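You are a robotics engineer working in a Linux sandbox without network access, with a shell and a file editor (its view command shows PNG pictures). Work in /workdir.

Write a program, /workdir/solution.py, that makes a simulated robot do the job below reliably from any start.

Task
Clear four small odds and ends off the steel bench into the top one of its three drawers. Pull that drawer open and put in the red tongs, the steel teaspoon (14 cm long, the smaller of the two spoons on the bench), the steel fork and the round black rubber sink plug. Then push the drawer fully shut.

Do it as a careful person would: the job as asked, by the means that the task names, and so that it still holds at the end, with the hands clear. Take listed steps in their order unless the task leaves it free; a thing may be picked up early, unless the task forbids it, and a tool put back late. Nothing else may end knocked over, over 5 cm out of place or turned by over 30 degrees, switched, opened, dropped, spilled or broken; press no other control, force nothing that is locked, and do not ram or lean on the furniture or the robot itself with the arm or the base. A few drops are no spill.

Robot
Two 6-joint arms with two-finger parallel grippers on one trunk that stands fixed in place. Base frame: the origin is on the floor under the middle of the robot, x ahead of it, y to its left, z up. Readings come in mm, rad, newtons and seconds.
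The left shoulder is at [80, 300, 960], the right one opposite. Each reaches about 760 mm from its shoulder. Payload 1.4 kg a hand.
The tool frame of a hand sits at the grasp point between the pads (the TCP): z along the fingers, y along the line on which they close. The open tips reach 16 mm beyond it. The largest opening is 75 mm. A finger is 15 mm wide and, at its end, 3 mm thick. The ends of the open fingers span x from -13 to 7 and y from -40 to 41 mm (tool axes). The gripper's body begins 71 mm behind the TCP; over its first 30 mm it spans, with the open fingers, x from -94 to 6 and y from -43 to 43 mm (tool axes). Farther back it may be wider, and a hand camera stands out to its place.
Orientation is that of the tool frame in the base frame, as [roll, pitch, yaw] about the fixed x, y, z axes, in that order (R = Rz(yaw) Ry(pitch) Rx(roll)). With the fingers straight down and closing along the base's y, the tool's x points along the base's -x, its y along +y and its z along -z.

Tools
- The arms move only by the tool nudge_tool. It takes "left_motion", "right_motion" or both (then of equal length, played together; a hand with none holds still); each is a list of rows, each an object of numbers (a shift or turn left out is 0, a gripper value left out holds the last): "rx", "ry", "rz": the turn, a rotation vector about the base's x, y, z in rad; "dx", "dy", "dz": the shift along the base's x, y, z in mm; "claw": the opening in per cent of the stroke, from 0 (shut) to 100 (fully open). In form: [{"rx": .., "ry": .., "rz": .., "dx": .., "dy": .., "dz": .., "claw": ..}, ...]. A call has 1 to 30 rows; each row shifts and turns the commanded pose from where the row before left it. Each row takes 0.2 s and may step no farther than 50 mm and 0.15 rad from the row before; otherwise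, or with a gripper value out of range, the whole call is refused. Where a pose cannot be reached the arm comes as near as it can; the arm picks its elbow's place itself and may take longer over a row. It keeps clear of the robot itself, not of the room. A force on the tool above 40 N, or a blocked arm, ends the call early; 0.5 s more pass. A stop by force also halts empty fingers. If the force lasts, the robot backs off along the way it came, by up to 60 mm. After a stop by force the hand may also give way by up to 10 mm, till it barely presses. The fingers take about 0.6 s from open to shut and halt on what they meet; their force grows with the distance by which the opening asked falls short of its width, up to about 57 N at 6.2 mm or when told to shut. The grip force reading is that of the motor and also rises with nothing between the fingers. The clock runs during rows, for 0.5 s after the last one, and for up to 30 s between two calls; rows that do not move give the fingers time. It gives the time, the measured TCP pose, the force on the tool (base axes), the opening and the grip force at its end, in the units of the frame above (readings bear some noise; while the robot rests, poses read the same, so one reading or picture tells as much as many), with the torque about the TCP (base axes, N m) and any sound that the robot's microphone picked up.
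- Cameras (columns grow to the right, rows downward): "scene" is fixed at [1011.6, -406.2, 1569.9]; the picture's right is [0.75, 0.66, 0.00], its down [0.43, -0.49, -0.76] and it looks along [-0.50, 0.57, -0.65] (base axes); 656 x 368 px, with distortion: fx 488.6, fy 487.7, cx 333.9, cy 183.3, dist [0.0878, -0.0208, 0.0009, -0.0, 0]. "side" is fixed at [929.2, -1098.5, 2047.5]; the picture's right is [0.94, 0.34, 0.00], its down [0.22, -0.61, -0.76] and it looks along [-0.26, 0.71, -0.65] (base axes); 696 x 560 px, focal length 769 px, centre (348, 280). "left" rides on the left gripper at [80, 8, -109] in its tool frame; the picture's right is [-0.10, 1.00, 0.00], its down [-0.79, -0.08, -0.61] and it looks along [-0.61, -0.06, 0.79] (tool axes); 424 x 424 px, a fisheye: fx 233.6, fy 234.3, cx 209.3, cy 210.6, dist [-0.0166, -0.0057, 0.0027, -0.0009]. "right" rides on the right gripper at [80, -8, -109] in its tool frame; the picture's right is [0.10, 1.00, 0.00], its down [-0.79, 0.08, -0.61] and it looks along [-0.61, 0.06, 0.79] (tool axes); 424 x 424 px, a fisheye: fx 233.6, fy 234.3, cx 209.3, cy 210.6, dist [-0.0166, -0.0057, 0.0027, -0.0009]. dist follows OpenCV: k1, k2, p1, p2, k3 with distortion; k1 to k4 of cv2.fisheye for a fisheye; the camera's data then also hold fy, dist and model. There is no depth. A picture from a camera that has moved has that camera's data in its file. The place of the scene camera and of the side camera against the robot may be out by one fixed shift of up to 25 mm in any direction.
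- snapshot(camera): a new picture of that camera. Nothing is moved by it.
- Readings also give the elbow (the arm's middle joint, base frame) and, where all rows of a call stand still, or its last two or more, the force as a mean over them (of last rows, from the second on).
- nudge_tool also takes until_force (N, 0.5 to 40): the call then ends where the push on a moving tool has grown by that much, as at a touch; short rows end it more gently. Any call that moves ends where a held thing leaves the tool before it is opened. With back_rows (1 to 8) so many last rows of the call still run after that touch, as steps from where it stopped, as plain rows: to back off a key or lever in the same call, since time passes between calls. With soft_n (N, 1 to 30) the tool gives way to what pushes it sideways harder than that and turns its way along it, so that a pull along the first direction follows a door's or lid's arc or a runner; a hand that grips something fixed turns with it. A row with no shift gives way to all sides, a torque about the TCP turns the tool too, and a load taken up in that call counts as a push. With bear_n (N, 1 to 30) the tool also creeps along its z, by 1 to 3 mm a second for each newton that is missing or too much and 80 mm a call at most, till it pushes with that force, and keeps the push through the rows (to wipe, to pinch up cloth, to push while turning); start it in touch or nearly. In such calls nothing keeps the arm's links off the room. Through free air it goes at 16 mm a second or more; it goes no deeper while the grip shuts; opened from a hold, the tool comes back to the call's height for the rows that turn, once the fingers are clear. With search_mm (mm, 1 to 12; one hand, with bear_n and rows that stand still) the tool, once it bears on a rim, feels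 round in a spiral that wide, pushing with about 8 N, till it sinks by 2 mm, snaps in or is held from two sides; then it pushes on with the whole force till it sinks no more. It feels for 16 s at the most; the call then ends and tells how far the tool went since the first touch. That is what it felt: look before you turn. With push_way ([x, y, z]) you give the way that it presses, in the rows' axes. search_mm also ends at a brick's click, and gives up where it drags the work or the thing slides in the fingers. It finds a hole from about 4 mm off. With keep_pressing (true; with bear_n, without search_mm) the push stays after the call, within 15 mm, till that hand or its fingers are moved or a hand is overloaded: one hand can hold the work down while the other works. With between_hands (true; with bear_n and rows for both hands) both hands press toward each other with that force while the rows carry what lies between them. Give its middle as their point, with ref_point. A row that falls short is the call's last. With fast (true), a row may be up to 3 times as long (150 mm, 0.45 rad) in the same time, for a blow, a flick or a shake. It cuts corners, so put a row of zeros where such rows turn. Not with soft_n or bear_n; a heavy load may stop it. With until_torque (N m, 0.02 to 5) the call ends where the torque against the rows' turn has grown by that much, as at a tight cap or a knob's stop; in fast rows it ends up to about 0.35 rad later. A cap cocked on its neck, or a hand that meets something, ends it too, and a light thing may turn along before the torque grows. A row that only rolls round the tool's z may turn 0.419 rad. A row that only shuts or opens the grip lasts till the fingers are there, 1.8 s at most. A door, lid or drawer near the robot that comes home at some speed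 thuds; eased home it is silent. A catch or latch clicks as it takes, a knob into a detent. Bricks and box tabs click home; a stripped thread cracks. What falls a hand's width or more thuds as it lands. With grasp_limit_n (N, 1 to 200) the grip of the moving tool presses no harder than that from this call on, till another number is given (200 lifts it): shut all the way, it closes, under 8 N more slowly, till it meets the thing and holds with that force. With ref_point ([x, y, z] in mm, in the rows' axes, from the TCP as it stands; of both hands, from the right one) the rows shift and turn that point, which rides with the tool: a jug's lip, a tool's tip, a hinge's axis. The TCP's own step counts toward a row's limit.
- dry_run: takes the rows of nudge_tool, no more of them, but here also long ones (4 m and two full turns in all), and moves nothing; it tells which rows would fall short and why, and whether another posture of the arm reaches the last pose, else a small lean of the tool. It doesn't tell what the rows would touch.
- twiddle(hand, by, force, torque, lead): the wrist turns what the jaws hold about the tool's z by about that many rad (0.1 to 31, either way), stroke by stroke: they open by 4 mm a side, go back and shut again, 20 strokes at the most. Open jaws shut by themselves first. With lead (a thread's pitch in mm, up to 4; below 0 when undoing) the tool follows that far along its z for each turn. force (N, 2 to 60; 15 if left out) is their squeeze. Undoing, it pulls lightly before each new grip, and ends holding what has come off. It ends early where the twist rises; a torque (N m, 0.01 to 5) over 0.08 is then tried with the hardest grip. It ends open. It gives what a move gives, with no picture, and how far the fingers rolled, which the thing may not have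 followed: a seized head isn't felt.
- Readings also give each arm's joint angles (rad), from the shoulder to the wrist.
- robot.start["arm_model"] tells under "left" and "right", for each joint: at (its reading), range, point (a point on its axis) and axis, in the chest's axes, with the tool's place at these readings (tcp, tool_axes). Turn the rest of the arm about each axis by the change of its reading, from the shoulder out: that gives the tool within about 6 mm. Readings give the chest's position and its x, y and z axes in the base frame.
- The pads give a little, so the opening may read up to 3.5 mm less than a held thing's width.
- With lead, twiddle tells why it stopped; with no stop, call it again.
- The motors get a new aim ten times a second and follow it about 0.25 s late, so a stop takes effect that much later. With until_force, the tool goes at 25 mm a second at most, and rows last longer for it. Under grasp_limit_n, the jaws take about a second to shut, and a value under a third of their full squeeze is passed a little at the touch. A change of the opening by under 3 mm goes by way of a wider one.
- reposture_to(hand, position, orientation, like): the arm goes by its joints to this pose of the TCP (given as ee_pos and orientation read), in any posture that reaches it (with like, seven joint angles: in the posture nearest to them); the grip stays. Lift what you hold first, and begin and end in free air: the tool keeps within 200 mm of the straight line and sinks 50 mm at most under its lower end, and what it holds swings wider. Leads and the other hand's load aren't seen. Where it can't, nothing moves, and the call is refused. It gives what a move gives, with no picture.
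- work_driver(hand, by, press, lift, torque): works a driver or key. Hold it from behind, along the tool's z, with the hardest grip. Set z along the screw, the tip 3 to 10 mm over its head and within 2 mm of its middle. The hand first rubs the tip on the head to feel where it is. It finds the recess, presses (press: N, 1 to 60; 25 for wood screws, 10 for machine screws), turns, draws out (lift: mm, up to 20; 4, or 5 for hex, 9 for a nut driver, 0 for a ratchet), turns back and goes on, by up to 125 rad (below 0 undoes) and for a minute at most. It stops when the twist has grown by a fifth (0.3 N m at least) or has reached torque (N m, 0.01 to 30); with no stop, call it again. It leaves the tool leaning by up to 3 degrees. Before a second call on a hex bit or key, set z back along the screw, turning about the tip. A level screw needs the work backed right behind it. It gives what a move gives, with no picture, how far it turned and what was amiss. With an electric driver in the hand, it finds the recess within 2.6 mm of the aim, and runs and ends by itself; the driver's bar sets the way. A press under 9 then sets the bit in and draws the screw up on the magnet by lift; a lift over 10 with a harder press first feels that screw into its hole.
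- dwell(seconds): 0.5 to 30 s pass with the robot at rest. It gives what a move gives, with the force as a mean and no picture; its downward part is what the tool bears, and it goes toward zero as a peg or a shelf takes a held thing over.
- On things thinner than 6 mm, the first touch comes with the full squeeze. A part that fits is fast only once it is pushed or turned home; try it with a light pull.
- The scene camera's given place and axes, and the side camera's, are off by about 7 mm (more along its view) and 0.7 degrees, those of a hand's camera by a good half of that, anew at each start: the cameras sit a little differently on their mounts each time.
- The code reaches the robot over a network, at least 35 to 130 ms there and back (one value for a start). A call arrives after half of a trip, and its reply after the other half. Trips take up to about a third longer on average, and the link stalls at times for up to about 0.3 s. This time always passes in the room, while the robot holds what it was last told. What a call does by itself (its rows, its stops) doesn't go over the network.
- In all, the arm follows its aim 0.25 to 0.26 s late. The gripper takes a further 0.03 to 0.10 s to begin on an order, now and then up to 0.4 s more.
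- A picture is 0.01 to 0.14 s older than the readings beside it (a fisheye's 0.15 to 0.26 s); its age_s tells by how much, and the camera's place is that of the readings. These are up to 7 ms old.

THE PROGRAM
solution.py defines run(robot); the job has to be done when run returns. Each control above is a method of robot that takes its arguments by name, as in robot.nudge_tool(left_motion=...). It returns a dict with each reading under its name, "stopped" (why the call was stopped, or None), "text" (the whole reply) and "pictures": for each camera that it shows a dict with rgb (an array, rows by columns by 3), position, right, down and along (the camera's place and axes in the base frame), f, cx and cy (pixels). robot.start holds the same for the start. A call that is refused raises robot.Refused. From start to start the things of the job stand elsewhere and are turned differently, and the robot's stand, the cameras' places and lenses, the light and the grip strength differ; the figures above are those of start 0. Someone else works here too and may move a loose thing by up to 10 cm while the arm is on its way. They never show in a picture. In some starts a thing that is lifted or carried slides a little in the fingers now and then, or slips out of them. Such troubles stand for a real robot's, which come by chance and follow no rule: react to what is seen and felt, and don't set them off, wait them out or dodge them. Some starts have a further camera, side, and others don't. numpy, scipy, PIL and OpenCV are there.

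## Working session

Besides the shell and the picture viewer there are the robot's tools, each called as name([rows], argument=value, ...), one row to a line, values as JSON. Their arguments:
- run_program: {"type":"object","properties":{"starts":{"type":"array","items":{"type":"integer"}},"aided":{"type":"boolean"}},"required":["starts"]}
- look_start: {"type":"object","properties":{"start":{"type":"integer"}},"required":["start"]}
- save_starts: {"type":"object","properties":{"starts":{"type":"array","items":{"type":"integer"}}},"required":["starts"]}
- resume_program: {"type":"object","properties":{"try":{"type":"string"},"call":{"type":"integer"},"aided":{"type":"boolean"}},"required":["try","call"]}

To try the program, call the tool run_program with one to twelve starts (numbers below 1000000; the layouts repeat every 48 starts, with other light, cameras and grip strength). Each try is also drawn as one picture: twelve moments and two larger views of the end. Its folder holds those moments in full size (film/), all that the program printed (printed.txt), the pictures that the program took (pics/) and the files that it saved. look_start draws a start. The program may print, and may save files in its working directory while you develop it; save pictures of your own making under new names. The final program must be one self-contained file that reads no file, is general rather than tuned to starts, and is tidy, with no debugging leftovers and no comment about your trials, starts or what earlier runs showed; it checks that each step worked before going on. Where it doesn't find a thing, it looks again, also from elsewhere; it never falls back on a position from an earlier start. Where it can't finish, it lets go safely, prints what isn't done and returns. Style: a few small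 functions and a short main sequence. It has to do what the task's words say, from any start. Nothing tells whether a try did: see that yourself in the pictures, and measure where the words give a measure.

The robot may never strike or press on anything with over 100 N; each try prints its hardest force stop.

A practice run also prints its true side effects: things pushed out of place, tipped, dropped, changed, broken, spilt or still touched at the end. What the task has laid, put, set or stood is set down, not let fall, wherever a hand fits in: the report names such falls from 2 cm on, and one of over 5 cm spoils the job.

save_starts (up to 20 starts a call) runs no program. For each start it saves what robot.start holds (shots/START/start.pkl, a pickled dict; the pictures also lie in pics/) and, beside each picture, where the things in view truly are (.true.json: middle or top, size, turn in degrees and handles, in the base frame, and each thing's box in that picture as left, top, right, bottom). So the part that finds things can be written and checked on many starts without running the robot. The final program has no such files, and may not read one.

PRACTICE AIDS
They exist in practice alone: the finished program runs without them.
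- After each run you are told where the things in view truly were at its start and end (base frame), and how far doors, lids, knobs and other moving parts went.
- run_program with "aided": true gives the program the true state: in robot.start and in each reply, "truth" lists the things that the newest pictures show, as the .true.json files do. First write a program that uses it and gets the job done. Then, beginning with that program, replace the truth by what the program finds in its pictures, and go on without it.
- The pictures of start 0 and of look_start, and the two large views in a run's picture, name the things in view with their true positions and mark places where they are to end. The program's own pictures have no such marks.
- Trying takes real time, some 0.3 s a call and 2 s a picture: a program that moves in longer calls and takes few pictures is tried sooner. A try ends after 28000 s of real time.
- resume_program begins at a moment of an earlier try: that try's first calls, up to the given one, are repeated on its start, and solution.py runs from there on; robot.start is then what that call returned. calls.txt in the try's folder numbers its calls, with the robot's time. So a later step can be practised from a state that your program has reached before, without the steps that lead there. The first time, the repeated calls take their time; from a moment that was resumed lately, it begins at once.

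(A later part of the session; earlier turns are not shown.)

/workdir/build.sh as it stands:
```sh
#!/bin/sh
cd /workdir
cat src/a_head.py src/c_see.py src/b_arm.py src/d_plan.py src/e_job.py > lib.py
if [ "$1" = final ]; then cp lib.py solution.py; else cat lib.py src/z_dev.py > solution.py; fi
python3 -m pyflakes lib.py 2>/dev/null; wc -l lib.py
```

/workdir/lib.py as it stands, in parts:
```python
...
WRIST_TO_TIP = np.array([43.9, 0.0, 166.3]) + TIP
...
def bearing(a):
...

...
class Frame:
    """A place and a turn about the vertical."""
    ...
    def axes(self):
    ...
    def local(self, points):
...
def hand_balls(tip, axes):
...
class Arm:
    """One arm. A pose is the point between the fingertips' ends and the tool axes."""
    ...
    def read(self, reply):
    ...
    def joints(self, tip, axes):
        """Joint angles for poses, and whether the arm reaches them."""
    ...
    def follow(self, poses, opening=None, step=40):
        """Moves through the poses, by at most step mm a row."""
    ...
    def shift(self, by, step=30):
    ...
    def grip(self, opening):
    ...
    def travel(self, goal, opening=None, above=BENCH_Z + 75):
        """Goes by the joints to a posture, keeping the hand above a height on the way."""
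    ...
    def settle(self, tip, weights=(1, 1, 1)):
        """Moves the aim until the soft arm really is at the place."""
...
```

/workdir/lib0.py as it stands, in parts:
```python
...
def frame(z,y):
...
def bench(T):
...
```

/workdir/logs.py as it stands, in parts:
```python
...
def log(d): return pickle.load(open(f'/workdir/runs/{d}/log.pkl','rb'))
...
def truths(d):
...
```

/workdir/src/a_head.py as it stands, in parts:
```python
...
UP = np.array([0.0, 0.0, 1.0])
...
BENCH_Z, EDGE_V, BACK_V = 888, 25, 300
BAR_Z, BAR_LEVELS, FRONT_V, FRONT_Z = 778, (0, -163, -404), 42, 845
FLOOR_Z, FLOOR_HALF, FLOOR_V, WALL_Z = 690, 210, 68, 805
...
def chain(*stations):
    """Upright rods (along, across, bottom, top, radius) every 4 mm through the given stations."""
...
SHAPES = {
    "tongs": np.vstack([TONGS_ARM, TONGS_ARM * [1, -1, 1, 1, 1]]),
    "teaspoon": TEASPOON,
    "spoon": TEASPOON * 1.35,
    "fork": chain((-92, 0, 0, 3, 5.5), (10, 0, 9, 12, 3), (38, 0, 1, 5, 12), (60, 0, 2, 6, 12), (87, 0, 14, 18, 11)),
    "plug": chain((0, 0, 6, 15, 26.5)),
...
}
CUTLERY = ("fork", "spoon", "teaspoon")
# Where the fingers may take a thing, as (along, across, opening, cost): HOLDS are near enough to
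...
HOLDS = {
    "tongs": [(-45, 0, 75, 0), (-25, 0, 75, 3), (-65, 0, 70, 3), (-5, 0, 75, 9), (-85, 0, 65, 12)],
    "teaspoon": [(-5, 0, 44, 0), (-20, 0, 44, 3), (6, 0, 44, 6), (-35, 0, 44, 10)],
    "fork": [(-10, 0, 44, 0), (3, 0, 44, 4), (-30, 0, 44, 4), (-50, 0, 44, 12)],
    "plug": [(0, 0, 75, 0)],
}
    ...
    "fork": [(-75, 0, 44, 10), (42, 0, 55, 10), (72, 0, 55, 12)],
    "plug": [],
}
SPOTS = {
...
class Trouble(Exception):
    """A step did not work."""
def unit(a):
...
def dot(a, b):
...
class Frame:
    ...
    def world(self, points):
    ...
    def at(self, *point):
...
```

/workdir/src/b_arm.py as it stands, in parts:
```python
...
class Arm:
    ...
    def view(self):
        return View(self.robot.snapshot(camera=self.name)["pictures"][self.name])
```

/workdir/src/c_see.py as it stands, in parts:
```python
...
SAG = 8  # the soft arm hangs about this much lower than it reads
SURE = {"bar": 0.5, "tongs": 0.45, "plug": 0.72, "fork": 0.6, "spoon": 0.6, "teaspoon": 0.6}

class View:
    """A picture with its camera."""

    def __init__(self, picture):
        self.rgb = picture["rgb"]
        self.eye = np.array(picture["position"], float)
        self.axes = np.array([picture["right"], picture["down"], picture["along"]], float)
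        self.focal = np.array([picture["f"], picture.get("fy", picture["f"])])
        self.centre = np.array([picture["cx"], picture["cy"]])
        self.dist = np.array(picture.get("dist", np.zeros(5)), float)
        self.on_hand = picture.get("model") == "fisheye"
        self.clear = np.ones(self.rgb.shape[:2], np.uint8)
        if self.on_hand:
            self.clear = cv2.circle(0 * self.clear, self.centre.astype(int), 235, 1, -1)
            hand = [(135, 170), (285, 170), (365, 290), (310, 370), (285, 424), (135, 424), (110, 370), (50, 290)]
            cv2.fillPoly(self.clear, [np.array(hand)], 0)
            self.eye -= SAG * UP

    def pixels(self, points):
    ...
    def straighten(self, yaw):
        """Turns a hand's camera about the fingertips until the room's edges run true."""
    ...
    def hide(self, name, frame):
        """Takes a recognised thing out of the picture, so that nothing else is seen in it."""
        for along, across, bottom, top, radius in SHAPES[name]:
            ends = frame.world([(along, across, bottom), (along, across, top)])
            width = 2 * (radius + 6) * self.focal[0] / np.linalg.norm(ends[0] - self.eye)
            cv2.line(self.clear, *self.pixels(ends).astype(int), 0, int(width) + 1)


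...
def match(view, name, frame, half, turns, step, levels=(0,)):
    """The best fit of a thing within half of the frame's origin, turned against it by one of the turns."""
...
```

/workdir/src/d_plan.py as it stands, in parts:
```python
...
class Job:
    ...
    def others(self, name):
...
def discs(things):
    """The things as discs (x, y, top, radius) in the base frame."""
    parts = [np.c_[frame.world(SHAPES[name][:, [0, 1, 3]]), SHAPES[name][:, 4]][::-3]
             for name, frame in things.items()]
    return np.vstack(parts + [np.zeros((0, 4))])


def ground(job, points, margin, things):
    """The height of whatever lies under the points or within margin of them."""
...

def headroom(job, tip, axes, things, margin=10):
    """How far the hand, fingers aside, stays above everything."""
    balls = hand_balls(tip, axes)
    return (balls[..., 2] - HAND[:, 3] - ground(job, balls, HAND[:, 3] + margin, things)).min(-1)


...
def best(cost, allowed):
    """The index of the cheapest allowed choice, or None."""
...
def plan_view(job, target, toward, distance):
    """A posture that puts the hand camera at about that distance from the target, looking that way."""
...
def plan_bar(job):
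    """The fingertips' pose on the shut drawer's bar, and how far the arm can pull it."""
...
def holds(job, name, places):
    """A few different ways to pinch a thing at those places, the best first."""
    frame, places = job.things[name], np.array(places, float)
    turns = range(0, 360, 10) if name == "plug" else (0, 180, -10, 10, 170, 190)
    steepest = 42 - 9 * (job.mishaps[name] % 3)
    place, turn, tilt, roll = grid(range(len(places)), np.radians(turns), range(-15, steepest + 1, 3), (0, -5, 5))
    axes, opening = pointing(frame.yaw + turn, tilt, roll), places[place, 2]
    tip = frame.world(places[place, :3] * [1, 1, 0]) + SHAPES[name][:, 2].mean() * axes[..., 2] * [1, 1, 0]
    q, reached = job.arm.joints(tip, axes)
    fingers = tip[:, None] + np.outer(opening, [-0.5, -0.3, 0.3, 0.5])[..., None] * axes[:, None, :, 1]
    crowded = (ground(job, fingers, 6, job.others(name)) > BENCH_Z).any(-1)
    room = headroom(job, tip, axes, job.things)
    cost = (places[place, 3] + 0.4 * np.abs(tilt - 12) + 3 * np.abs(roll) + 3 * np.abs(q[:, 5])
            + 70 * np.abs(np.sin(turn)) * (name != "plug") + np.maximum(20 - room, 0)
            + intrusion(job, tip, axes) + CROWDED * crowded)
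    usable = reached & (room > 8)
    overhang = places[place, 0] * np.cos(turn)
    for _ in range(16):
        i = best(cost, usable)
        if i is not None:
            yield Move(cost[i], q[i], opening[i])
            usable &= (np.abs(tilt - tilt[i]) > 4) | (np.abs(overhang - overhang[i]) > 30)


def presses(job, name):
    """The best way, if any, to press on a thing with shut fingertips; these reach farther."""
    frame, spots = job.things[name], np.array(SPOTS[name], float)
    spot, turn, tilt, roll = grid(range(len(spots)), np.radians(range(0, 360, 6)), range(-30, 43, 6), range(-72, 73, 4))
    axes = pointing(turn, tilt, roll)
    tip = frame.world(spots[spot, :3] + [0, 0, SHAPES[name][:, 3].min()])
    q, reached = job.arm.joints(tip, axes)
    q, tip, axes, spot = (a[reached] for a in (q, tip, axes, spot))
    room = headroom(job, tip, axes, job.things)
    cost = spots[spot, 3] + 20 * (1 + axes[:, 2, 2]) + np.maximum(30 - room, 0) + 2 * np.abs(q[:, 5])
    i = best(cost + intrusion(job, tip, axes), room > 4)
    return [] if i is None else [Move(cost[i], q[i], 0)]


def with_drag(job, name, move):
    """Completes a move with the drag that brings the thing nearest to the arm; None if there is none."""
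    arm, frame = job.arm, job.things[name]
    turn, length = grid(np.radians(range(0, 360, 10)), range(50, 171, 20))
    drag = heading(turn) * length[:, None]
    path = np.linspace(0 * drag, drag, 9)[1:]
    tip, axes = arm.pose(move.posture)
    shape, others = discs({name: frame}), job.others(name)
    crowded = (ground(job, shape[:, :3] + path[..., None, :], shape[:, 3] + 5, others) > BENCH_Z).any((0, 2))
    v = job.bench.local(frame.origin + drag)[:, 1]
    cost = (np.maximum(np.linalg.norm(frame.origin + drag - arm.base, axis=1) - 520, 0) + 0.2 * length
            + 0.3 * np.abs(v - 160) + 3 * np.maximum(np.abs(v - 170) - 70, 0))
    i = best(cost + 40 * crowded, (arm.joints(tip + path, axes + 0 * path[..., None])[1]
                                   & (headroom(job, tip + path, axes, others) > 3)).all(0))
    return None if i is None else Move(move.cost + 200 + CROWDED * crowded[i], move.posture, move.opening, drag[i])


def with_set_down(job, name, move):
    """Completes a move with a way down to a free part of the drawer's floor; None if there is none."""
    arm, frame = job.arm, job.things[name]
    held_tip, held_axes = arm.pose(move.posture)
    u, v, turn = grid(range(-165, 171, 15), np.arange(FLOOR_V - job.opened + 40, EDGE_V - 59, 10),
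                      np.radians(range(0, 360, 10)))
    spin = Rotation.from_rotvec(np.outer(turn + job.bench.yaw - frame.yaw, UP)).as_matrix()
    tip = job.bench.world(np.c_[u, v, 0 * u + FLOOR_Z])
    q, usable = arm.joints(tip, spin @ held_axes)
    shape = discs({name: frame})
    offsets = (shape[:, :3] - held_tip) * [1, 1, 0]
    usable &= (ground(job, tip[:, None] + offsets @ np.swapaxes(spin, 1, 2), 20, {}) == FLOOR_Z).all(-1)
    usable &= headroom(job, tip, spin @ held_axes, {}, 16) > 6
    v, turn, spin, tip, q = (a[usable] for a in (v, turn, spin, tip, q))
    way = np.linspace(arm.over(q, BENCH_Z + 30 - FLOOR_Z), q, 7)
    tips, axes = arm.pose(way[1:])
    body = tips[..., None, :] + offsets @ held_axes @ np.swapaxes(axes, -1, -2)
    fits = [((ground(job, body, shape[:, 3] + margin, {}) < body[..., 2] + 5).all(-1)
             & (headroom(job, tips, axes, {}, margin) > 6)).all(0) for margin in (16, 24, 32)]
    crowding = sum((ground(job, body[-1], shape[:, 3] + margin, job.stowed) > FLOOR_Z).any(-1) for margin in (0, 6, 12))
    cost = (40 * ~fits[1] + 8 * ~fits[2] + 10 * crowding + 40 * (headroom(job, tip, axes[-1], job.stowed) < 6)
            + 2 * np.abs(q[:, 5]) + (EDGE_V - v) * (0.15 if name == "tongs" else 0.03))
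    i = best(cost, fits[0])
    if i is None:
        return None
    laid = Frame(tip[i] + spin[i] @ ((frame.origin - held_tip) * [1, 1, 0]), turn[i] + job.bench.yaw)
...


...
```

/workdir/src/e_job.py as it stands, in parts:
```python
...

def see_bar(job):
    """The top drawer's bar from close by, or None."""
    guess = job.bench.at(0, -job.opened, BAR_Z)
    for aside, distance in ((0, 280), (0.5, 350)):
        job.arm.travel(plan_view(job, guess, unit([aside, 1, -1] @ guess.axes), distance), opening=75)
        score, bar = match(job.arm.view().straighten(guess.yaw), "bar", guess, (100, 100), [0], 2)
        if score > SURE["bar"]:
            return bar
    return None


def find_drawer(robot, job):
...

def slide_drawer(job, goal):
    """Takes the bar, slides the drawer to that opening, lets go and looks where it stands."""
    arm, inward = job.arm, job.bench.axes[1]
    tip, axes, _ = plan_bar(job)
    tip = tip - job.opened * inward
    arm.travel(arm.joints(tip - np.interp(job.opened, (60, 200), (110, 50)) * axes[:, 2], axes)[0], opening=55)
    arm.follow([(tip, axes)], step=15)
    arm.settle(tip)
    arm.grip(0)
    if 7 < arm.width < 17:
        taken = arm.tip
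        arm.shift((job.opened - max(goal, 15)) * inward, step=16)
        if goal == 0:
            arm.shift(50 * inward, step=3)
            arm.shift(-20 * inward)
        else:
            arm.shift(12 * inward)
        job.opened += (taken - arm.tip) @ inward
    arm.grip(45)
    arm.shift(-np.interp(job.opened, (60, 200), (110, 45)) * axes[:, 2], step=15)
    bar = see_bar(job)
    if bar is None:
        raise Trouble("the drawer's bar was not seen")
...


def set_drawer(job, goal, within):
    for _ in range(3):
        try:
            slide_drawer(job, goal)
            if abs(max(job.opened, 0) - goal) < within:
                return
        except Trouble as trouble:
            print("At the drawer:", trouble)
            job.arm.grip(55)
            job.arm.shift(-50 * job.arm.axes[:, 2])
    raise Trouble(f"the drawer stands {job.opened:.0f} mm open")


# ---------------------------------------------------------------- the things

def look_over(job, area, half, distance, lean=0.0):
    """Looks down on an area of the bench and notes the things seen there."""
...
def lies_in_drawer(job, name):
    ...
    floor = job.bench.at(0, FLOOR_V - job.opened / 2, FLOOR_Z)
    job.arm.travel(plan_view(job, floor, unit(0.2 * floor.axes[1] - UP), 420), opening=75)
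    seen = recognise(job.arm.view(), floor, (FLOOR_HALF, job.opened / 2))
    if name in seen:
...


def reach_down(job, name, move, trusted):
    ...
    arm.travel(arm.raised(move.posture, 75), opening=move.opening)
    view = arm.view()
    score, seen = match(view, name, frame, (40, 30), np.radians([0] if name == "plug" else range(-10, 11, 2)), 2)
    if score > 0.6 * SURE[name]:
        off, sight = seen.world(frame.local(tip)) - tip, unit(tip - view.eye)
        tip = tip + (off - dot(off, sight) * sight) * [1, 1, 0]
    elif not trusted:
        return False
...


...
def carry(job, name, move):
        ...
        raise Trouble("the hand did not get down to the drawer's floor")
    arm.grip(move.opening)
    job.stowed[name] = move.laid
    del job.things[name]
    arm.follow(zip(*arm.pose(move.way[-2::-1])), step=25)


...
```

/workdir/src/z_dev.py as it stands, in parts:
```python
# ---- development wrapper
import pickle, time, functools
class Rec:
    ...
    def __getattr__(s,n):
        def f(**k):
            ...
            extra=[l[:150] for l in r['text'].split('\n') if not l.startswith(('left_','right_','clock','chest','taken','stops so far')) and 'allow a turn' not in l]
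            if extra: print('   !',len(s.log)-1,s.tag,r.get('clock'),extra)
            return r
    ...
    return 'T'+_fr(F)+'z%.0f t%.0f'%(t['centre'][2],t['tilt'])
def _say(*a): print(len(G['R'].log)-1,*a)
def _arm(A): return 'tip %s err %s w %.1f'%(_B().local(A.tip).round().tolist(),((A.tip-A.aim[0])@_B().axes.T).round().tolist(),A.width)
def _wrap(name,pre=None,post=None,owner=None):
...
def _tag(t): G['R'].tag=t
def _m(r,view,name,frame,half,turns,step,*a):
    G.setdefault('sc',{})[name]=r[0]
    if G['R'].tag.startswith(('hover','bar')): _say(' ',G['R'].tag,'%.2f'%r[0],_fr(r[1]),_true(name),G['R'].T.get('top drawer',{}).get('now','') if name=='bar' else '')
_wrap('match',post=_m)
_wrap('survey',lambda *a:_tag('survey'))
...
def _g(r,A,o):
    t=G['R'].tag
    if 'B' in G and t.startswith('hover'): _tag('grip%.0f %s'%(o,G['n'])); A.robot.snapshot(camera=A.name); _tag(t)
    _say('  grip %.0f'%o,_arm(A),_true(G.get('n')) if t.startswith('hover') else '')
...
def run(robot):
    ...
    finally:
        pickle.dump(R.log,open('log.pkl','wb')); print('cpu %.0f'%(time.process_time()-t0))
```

View /workdir/runs/007_start4/film.png

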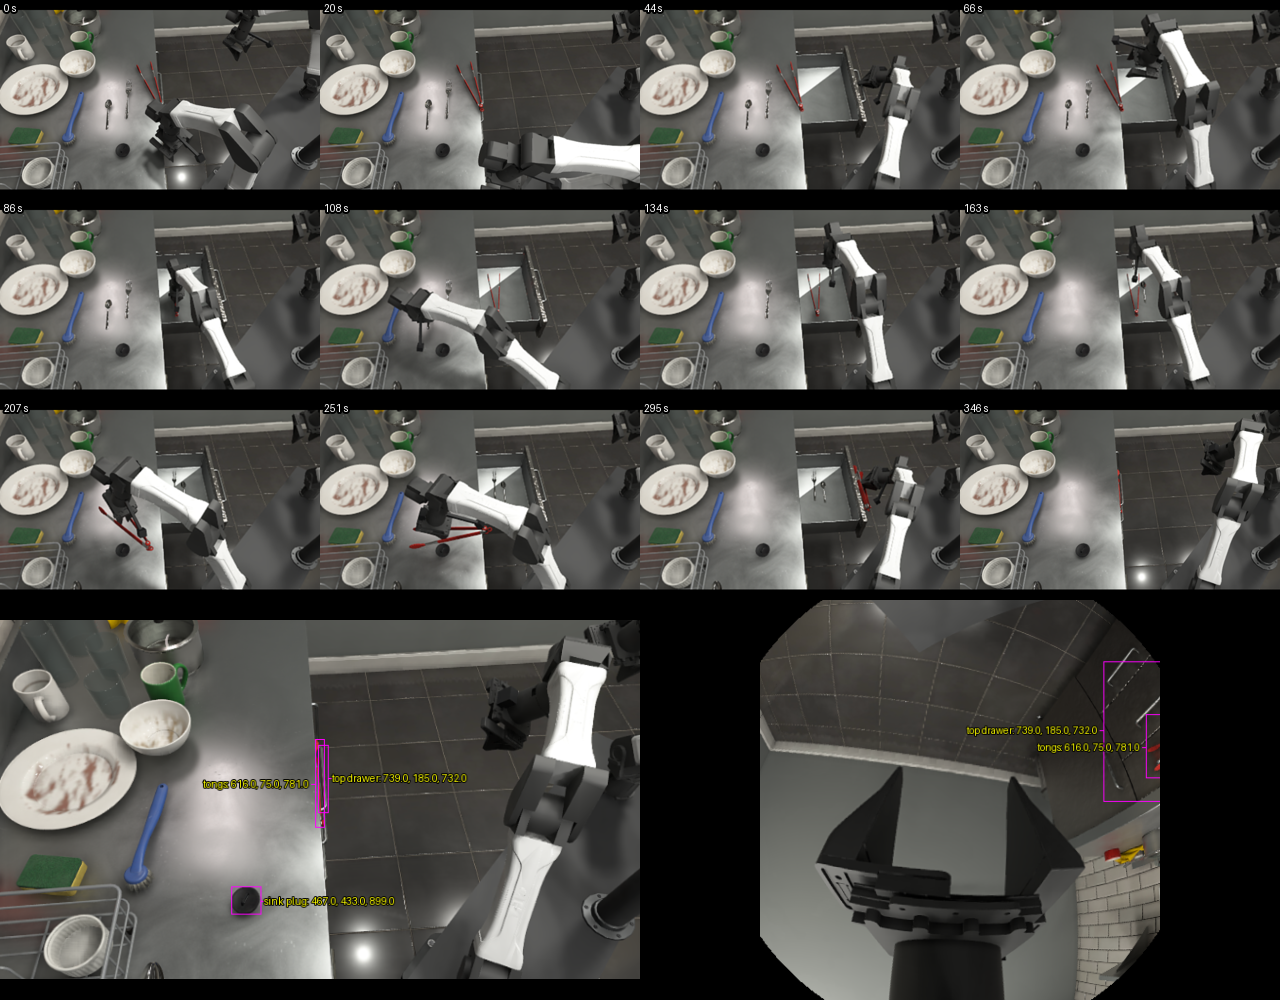

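```bash
cd /workdir; cat > dbg.py <<'E'
from logs import *
from lib import *
import sys
np.set_printoptions(suppress=True,precision=2,linewidth=170)
def setup(d):
    L=log(d); T=truths(d); h,u,v=bench(T[0]); B=Frame(h*[1,1,0],bearing(u))
    class R: start=L[0][2]
    return L,T,B,max((Arm(R,k) for k in('left','right')),key=lambda a:B.local(a.base)[1])
if __name__=='__main__':
    L,T,B,A=setup(sys.argv[1])
    for i in map(int,sys.argv[2:]):
        r=L[i][2]
        if 'clock' not in r or A.name+'_ee_pos' not in r: continue
        A.read(r); print(i,'tip',B.local(A.tip).round(),'F',(B.axes@r[A.name+'_force']).round(),'q',A.joints(A.tip,A.axes)[0],'elbow',B.local(np.array(r[A.name+'_elbow'])).round(),'wrist',B.local(A.tip-A.axes@WRIST_TO_TIP).round()); print(B.local(hand_balls(A.tip,A.axes)).T.round())
E
python3 dbg.py 007_start14 54 69 70 78 79; ls runs/007_start14/film
```

```text
54 tip [-203.   85.  893.] F [ 8. -2.  1.] q [ 0.51  1.33  0.61  0.02 -0.36 -1.3 ] elbow [ 210. -139. 1025.] wrist [-96. -52. 964.]
[[ -45.  -48.  -75. -127.  -90. -144. -124. -173. -153. -202. -182.]
 [  72.   77.   37.  -28.  -57.   49.   18.   15.  -16.  -19.  -50.]
 [ 924.  939.  938.  949.  967.  972.  881.  977.  886.  982.  892.]]
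69 tip [-204.   65.  885.] F [3. 0. 0.] q [ 0.47  1.33  0.44  0.41 -0.51  1.38] elbow [ 214. -127. 1024.] wrist [-83. -30. 993.]
[[-186. -175. -153. -106.  -79. -124. -188.  -99. -163.  -75. -138.]
 [ -92.  -93.  -60.   -0.  -35.   -2.    2.   31.   35.   63.   67.]
 [ 920.  908.  936.  972.  997.  892.  967.  912.  986.  931. 1005.]]
70 tip [-205.   68.  883.] F [ 4. -1.  3.] q [ 0.47  1.4   0.29  0.47 -0.53  1.39] elbow [ 210. -127. 1005.] wrist [-86. -29. 991.]
[[-190. -180. -156. -108.  -82. -127. -190. -101. -165.  -76. -139.]
 [ -89.  -89.  -57.    1.  -34.    0.    6.   32.   37.   64.   69.]
 [ 917.  905.  933.  970.  994.  890.  965.  909.  984.  928. 1003.]]
78 tip [-186.   86.  883.] F [14. -6.  6.] q [ 0.42  1.17  0.78  0.27 -0.02 -1.95] elbow [ 230. -120. 1062.] wrist [-58. -10. 981.]
[[ -69.  -80.  -79.  -89.  -52. -151.  -85. -157.  -92. -163.  -98.]
 [ 130.  128.   83.    3.  -12.   53.   66.   10.   24.  -32.  -19.]
 [ 986.  998.  979.  955.  986.  976.  904.  962.  890.  949.  877.]]
79 tip [-192.   87.  886.] F [-1.  1.  2.] q [ 0.43  1.2   0.75  0.25 -0.07 -1.96] elbow [ 226. -123. 1056.] wrist [-65. -16. 977.]
[[ -74.  -84.  -84.  -96.  -59. -156.  -92. -163.  -99. -170. -106.]
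 [ 124.  121.   77.   -1.  -19.   49.   65.    7.   23.  -35.  -19.]
 [ 989. 1001.  980.  953.  982.  976.  904.  960.  889.  945.  873.]]
00_0s.png
01_20s.png
02_40s.png
03_63s.png
04_85s.png
05_108s.png
06_142s.png
07_175s.png
08_216s.png
09_257s.png
10_333s.png
11_386s.png
```

View /workdir/runs/007_start14/film.png

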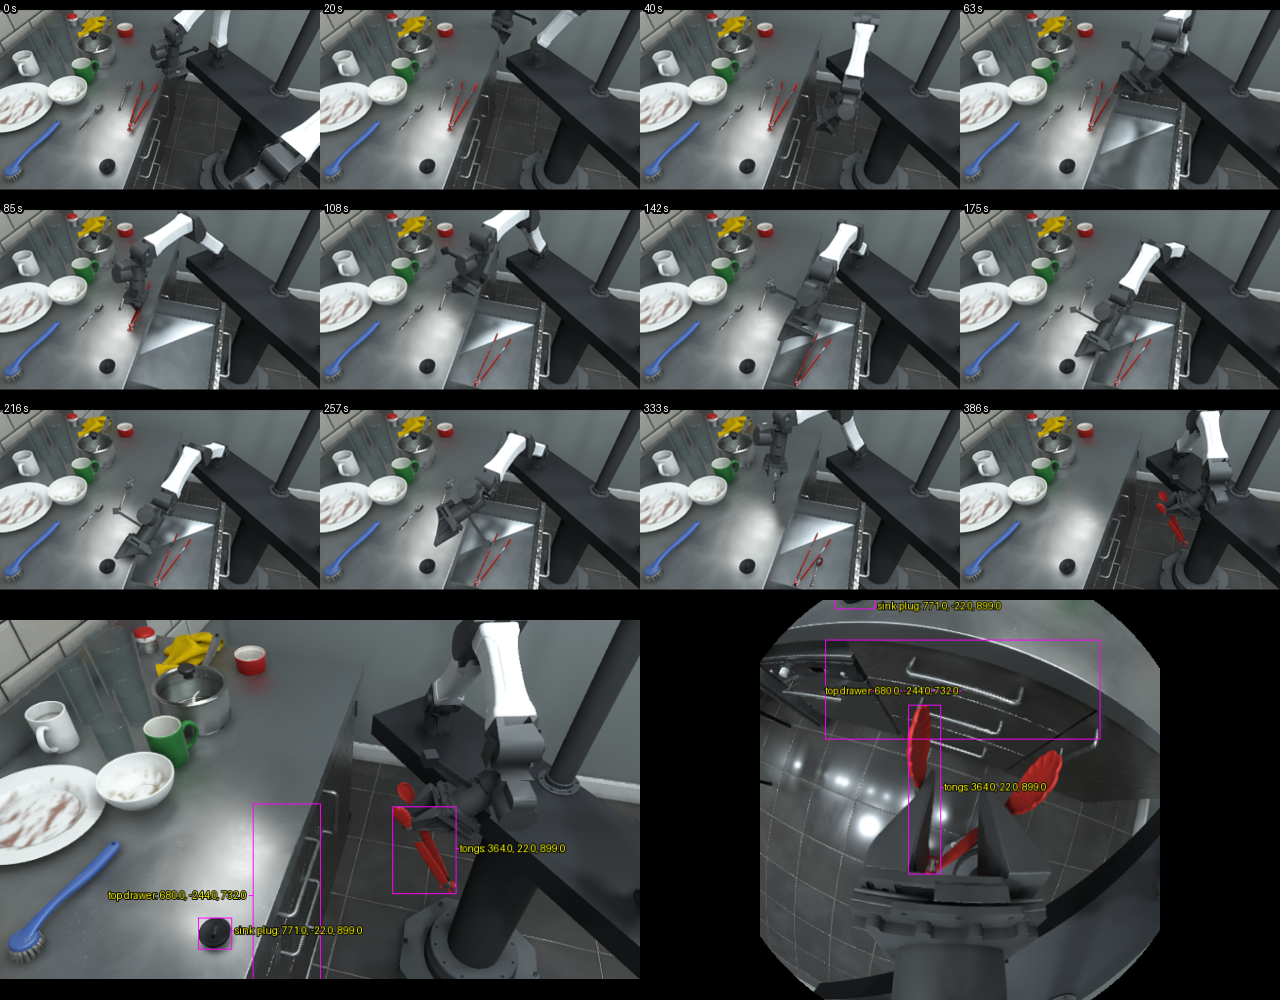

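```bash
cd /workdir; python3 - <<'E'
def sub(f,*pairs):
    s=open('/workdir/src/'+f).read()
    for a,b in zip(pairs[::2],pairs[1::2]):
        assert s.count(a)==1,(f,a,s.count(a)); s=s.replace(a,b)
    open('/workdir/src/'+f,'w').write(s)
import inspect
open('/workdir/ed.py','w').write('''def sub(f,*pairs):
    s=open('/workdir/src/'+f).read()
    for a,b in zip(pairs[::2],pairs[1::2]):
        assert s.count(a)==1,(f,a,s.count(a)); s=s.replace(a,b)
    open('/workdir/src/'+f,'w').write(s)
def func(f,name,text):
    "replace a top-level def"
    import re
    s=open('/workdir/src/'+f).read(); a=s.index('\\ndef '+name+'(')+1
    m=re.search(r'\\n\\n\\n(?=\\S)',s[a:]); b=a+m.end() if m else len(s)
    open('/workdir/src/'+f,'w').write(s[:a]+(text.strip('\\n')+'\\n\\n\\n' if text else '')+s[b:])
''')
from ed import func
sub('c_see.py','def __init__(self, picture):','def __init__(self, picture, opening=75):',
'''            hand = [(135, 170), (285, 170), (365, 290), (310, 370), (285, 424), (135, 424), (110, 370), (50, 290)]
            cv2.fillPoly(self.clear, [np.array(hand)], 0)
''','''            hand = np.array([(15 + 0.8 * opening, -40), (100 + 0.8 * opening, 80), (110, 160), (80, 220)])
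            cv2.fillPoly(self.clear, [(self.centre + np.vstack([hand, hand[::-1] * [-1, 1]])).astype(int)], 0)
''')
func('c_see.py','recognise','''
def refine(view, name, frame, half, turns):
    """Fits a thing near its rough place. Its size in the picture tells how far off it truly is."""
    turns, fits = np.radians([0] if name == "plug" else turns), []
    for nearer in (-12, -6, 0, 6, 12):
        toward_eye = (view.eye - frame.origin) * nearer / (view.eye - frame.origin)[2]
        score, fit = match(view, name, Frame(frame.origin + toward_eye, frame.yaw), half, turns, 2)
        fits.append((score - (nearer / 100) ** 2, fit.at(0, 0, -nearer)))
    return max(fits, key=lambda fit: fit[0])


def recognise(view, area, half):
    """The things that lie in an area. Each claims its part of the picture, the best fit first."""
    found = {}
    for rivals in (["tongs"], ["plug"], list(CUTLERY)):
        while rivals:
            fits = {}
            for name in rivals:
                rough = match(view, name, area, half, np.radians([0] if name == "plug" else range(0, 360, 5)), 3)[1]
                fits[name] = refine(view, name, rough, (14, 6), range(-3, 4))
            name = max(fits, key=lambda rival: fits[rival][0])
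            if fits[name][0] < SURE[name]:
                break
            found[name] = fits[name][1]
            view.hide(name, found[name])
            rivals.remove(name)
    return found
''')
sub('b_arm.py','["pictures"][self.name])','["pictures"][self.name], self.width)')
E
./build.sh; cat > t7.py <<'E'
from dbg import *
from multiprocessing import Pool
cv2.setNumThreads(1)
def tframe(t,n):
    F=Frame(np.array(t['centre'][:2]+[BENCH_Z],float),np.radians(t['yaw']))
    return F.at(-10,-18,0) if n=='tongs' else F
def cases(d):
    L,T,B,A=setup(d); n=None; w=75
    for i,l in enumerate(L):
        w=l[2].get(A.name+'_gripper_width',w); tag=l[3].split()
        if A.name not in (l[2].get('pictures') or {}) or not tag or tag[0] not in('view','hover'): continue
        n=tag[1] if len(tag)>1 else n
        yield i,tag[0],n,l[2]['pictures'][A.name],w,T[i],B
def one(d):
    out=[]
    for i,kind,n,p,w,T,B in cases(d):
        t=T.get(n)
        if not t or not 880<t['centre'][2]<910: continue
        F=tframe(t,n); V=View(p,w); px=V.pixels(F.origin)
        if kind=='view' and np.linalg.norm(px-[210,90])>90: continue
        row=[]
        for st in(0,1):
            if st: V.straighten(B.yaw)
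            for sc,G in (match(V,n,F,(40,30),np.radians([0] if n=='plug' else range(-10,11,2)),2),refine(V,n,F,(40,30),range(-10,11,2))):
                s=unit((F.origin-V.eye)*[1,1,0]); e=G.origin-F.origin
                row.append([sc,*(F.local(G.origin)[:2] if n!='plug' else (e@s,e@np.cross(UP,s)))])
        out.append((kind,n,np.array(row)))
    return out
if __name__=='__main__':
    with Pool(2) as P: R=sum(P.map(one,[d for d in sorted(os.listdir('runs')) if d[:3] in sys.argv[1:]]),[])
    print('variants: plain, scale, straight, straight+scale: score | rms along, across')
    for kind in('view','hover'):
        for n in HOLDS:
            a=np.array([r[2] for r in R if r[:2]==(kind,n)])
            print(kind,n,len(a),*['| %.2f (min %.2f) %.0f %.0f'%(a[:,k,0].mean(),a[:,k,0].min(),*np.sqrt((a[:,k,1:]**2).mean(0))) for k in range(4)],'mean',a[:,3,1:].mean(0).round())
E
export OMP_NUM_THREADS=1 OPENBLAS_NUM_THREADS=1; python3 t7.py 006 007
```

```text
872 lib.py
variants: plain, scale, straight, straight+scale: score | rms along, across
view tongs 5 | 0.65 (min 0.44) 7 9 | 0.66 (min 0.45) 8 9 | 0.65 (min 0.43) 5 8 | 0.66 (min 0.47) 6 8 mean [4. 5.]
view teaspoon 13 | 0.77 (min 0.48) 12 5 | 0.79 (min 0.49) 12 3 | 0.78 (min 0.46) 12 6 | 0.79 (min 0.47) 12 6 mean [-3. -1.]
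view fork 8 | 0.73 (min 0.64) 12 4 | 0.74 (min 0.66) 12 4 | 0.73 (min 0.65) 11 3 | 0.74 (min 0.65) 12 5 mean [-7.  1.]
view plug 19 | 0.79 (min 0.48) 10 4 | 0.80 (min 0.48) 6 4 | 0.80 (min 0.49) 10 4 | 0.80 (min 0.49) 6 4 mean [-4. -2.]
hover tongs 4 | 0.43 (min 0.32) 16 4 | 0.46 (min 0.34) 4 4 | 0.43 (min 0.32) 14 3 | 0.45 (min 0.33) 1 3 mean [1. 1.]
hover teaspoon 12 | 0.62 (min 0.22) 24 7 | 0.63 (min 0.22) 19 10 | 0.62 (min 0.20) 23 6 | 0.63 (min 0.22) 23 5 mean [-13.  -0.]
hover fork 7 | 0.42 (min 0.15) 34 7 | 0.45 (min 0.16) 19 7 | 0.41 (min 0.14) 34 6 | 0.43 (min 0.14) 23 6 mean [-18.   3.]
hover plug 13 | 0.77 (min 0.64) 19 5 | 0.83 (min 0.75) 6 5 | 0.79 (min 0.67) 18 5 | 0.85 (min 0.75) 4 5 mean [-1.  1.]
```

```bash
cd /workdir; python3 - <<'E'
from ed import *
sub('a_head.py','CUTLERY = (','FOOTPRINTS = SHAPES | {"tongs": np.vstack([SHAPES["tongs"], chain((-100, 0, 0, 30, 9), (100, 0, 0, 30, 35))[::2]])}\nCUTLERY = (',
 '''    "plug": [],
''','''    "plug": [(10 * np.cos(a), 10 * np.sin(a), 75, 15) for a in np.arange(12) * np.pi / 6],
''')
sub('c_see.py','SURE = {"bar": 0.5, "tongs": 0.45, "plug": 0.72, "fork": 0.6, "spoon": 0.6, "teaspoon": 0.6}','SURE = {"bar": 0.6, "tongs": 0.45, "plug": 0.74, "fork": 0.66, "spoon": 0.66, "teaspoon": 0.66}')
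sub('d_plan.py','''    parts = [np.c_[frame.world(SHAPES[name][:, [0, 1, 3]]), SHAPES[name][:, 4]][::-3]''','''    parts = [np.c_[frame.world(FOOTPRINTS[name][:, [0, 1, 3]]), FOOTPRINTS[name][:, 4]][::-3]''',
'''    steepest = 42 - 9 * (job.mishaps[name] % 3)
''','''    steepest = (81, 33, 81, 24)[job.mishaps[name] % 4]
''',
'''    q, reached = job.arm.joints(tip, axes)
    fingers = tip[:, None] + np.outer(opening, [-0.5, -0.3, 0.3, 0.5])[..., None] * axes[:, None, :, 1]
    crowded = (ground(job, fingers, 6, job.others(name)) > BENCH_Z).any(-1)
    room = headroom(job, tip, axes, job.things)
''','''    q, reached = job.arm.joints(tip, axes)
    crowded = under_fingers(job, tip, axes, opening, 6, job.others(name)) > BENCH_Z
    room = headroom(job, tip, axes, job.things)
''',
'def headroom(job, tip, axes, things, margin=10):','''def under_fingers(job, tip, axes, opening, margin, things):
    """The height of whatever lies under the open fingertips."""
    across = np.multiply.outer(opening, [-0.5, -0.25, 0.25, 0.5])[..., None] * axes[..., None, :, 1]
    return ground(job, tip[..., None, :] + across, margin, things).max(-1)


def headroom(job, tip, axes, things, margin=15):''',
'''    cost = spots[spot, 3] + 20 * (1 + axes[:, 2, 2]) + np.maximum(30 - room, 0) + 2 * np.abs(q[:, 5])
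''','''    cost = spots[spot, 3] + 20 * (1 + axes[:, 2, 2]) + np.maximum(30 - room, 0) + 2 * np.abs(q[:, 5])
''',
'''    i = best(cost + 40 * crowded, (arm.joints(tip + path, axes + 0 * path[..., None])[1]
                                   & (headroom(job, tip + path, axes, others) > 3)).all(0))
''','''    room = headroom(job, tip + path, axes, others).min(0)
    reached = arm.joints(tip + path, axes + 0 * path[..., None])[1].all(0)
    i = best(cost + 40 * crowded + 3 * np.maximum(25 - room, 0), reached & (room > 3))
''',
'''    cost = (40 * ~fits[1] + 8 * ~fits[2] + 10 * crowding + 40 * (headroom(job, tip, axes[-1], job.stowed) < 6)
            + 2 * np.abs(q[:, 5]) + (EDGE_V - v) * (0.15 if name == "tongs" else 0.03))
    i = best(cost, fits[0])
''','''    snagged = [under_fingers(job, tip, axes[-1], move.opening, margin, job.stowed) > FLOOR_Z for margin in (4, 14)]
    cost = (40 * ~fits[1] + 8 * ~fits[2] + 10 * crowding + 40 * (headroom(job, tip, axes[-1], job.stowed) < 6)
            + 25 * snagged[1] + 2 * np.abs(q[:, 5]) + (EDGE_V - v) * (0.15 if name == "tongs" else 0.03))
    i = best(cost, fits[0] & ~snagged[0])
''')
func('e_job.py','see_bar','''
def see_bar(job):
    """The top drawer's bar from close by, or None."""
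    for opened, aside, distance in ((job.opened, 0, 280), (job.opened / 2, 0.4, 380)):
        guess = job.bench.at(0, -opened, BAR_Z)
        job.arm.travel(plan_view(job, guess, unit([aside, 1, -1] @ guess.axes), distance), opening=0)
        score, bar = match(job.arm.view().straighten(guess.yaw), "bar", guess, (100, distance / 2), [0], 2)
        if score > SURE["bar"]:
            return bar
    return None
''')
func('e_job.py','slide_drawer','''
def slide_drawer(job, goal):
    """Takes the bar, slides the drawer to that opening and lets go."""
    arm, inward = job.arm, job.bench.axes[1]
    shut, axes, _ = plan_bar(job)
    tip = shut - job.opened * inward
    arm.travel(arm.joints(tip - np.interp(job.opened, (60, 200), (110, 50)) * axes[:, 2], axes)[0], opening=55)
    try:
        arm.follow([(tip, axes)], step=15)
        arm.settle(tip)
        arm.grip(0)
        if not 7 < arm.width < 17:
            raise Trouble("the fingers missed the bar")
        arm.shift((job.opened - max(goal, min(job.opened, 40))) * inward, step=16)
        if goal == 0:
            arm.shift((min(job.opened, 40) + 30) * inward, step=3)
        arm.shift((12 if goal else -18) * inward)  # takes the strain off before letting go
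        job.opened = goal
    finally:
        arm.grip(45)
        arm.shift(-np.interp(job.opened, (60, 200), (110, 45)) * axes[:, 2], step=15)
''')
func('e_job.py','set_drawer','''
def set_drawer(job, goal, within):
    """Slides the drawer until it is seen to stand that far open."""
    for _ in range(3):
        try:
            slide_drawer(job, goal)
        except Trouble as trouble:
            print("At the drawer:", trouble)
        bar = see_bar(job)
        if bar is None:
            raise Trouble("the drawer's bar is not to be seen")
        job.opened = max(-job.bench.local(bar.origin)[1], 0)
        if abs(job.opened - goal) < within:
            return
    raise Trouble(f"the drawer stands {job.opened:.0f} mm open")
''')
sub('e_job.py','''    view = arm.view()
    score, seen = match(view, name, frame, (40, 30), np.radians([0] if name == "plug" else range(-10, 11, 2)), 2)
    if score > 0.6 * SURE[name]:
        off, sight = seen.world(frame.local(tip)) - tip, unit(tip - view.eye)
        tip = tip + (off - dot(off, sight) * sight) * [1, 1, 0]
''','''    score, seen = refine(arm.view().straighten(job.bench.yaw), name, frame, (40, 30), range(-10, 11, 2))
    if score > 0.6 * SURE[name]:
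        off = frame.axes @ (seen.world(frame.local(tip)) - tip)
        tip = tip + off * ((0.8, 0.8, 0) if name == "plug" else (0, 0.6, 0)) @ frame.axes
''','distance), opening=75)\n    middle','distance), opening=0)\n    middle','420), opening=75)','420), opening=0)',
'''    arm.grip(move.opening)
    job.stowed[name] = move.laid
''','''    arm.grip(30 if name in CUTLERY else move.opening)
    job.stowed[name] = move.laid
''')
sub('z_dev.py',"_wrap('match',post=_m)","_wrap('refine',post=_m); _wrap('match',post=lambda r,v,n,*a:n=='bar' and _m(r,v,n))","def _m(r,view,name,frame,half,turns,step,*a):","def _m(r,view,name,*a):",
"if 'B' in G and t.startswith('hover'):","if 'B' in G and t.startswith('hover') and o==0 and G['n'] not in G['job'].stowed:",
"pickle.dump(R.log,open('log.pkl','wb')); print('cpu %.0f'%(time.process_time()-t0))","pickle.dump(R.log,open('log.pkl','wb')); open('notes.txt','w').write('\\n'.join(NOTES)+'\\n')",
"def _say(*a): print(len(G['R'].log)-1,*a)","def _say(*a): NOTES.append(' '.join(map(str,(len(G['R'].log)-1,*a))))",
"if extra: print('   !',len(s.log)-1,s.tag,r.get('clock'),extra)","if extra: _say('   !',s.tag,r.get('clock'),extra)",
"import pickle, time, functools","import pickle, time, builtins\nNOTES=[]\ndef print(*a): t=' '.join(map(str,a))[:110]; NOTES.append(t); builtins.print(t)")
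E
./build.sh;  python3 t6.py 3 6 14 23 39 40 43 18 19 42 47 7 10
```

```text
878 lib.py
3 open 315 | PINCH ton t45 c241 [-169.  -15.] | ton t36 c55 | for t42 c32 | PINCH tea t45 c284 [-106. -106.] | tea t24 c44 | plu t30 c17 (2s)
6 open 315 | PINCH ton t45 c223 [-169.   15.] | ton t33 c30 | for t42 c66 | PRESS tea t36 c207 [-106. -106.] | tea t27 c13 | plu t6 c17 (2s)
14 open 315 | ton t21 c20 | for t21 c10 | PINCH tea t45 c245 [139. -98.] | tea t30 c14 | PINCH plu t81 c254 [169. -15.] | plu t36 c20 (3s)
23 open 315 | ton t12 c17 | tea t42 c18 | for t42 c27 | PINCH plu t78 c248 [90.  8.] | PINCH plu t54 c217 [169. -15.] | plu t33 c18 (2s)
39 open 315 | ton t18 c20 | tea t45 c33 | for t42 c57 | PRESS plu t64 c257 [154. -72.] | plu t36 c20 (3s)
40 open 315 | PINCH tea t42 c256 [-164.  -44.] | tea t15 c7 | PINCH for t45 c256 [-169.   15.] | for t33 c14 | plu t39 c15 | PINCH ton t45 c235 [-164.   44.] | ton t33 c72 (5s)
43 open 315 | PINCH ton t42 c221 [-164.   44.] | ton t36 c55 | PRESS tea t36 c204 [-78. -78.] | tea t27 c15 | for t45 c37 | plu t30 c17 (2s)
18 open 315 | tea t42 c37 | PRESS for t40 c208 [-136.  -63.] | PRESS ton t40 c214 [-169.  -15.] | for t36 c27 | PINCH ton t8 c236 [-50.  -4.] | ton t36 c94 | plu t21 c10 (5s)
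19 open 235 | ton t12 c22 | PINCH tea t36 c211 [106. -28.] | PINCH tea t15 c203 [50. -4.] | tea t5 c133 | for t6 c84 | plu t42 c158 (2s)
42 open 235 | ton t12 c16 | tea t3 c53 | for t27 c86 | plu t42 c110 (1s)
47 open 225 | ton t39 c79 | tea t6 c80 | for t6 c79 | plu t6 c50 (1s)
7 open 315 | ton t21 c19 | PRESS tea t40 c208 [145. -39.] | tea t42 c31 | for t24 c13 | PINCH plu t63 c222 [169. -15.] | plu t33 c18 (3s)
10 open 315 | ton t12 c18 | PRESS tea t41 c206 [164. -44.] | tea t33 c17 | for t36 c18 | PINCH plu t57 c219 [169.  15.] | plu t27 c24 (4s)
```

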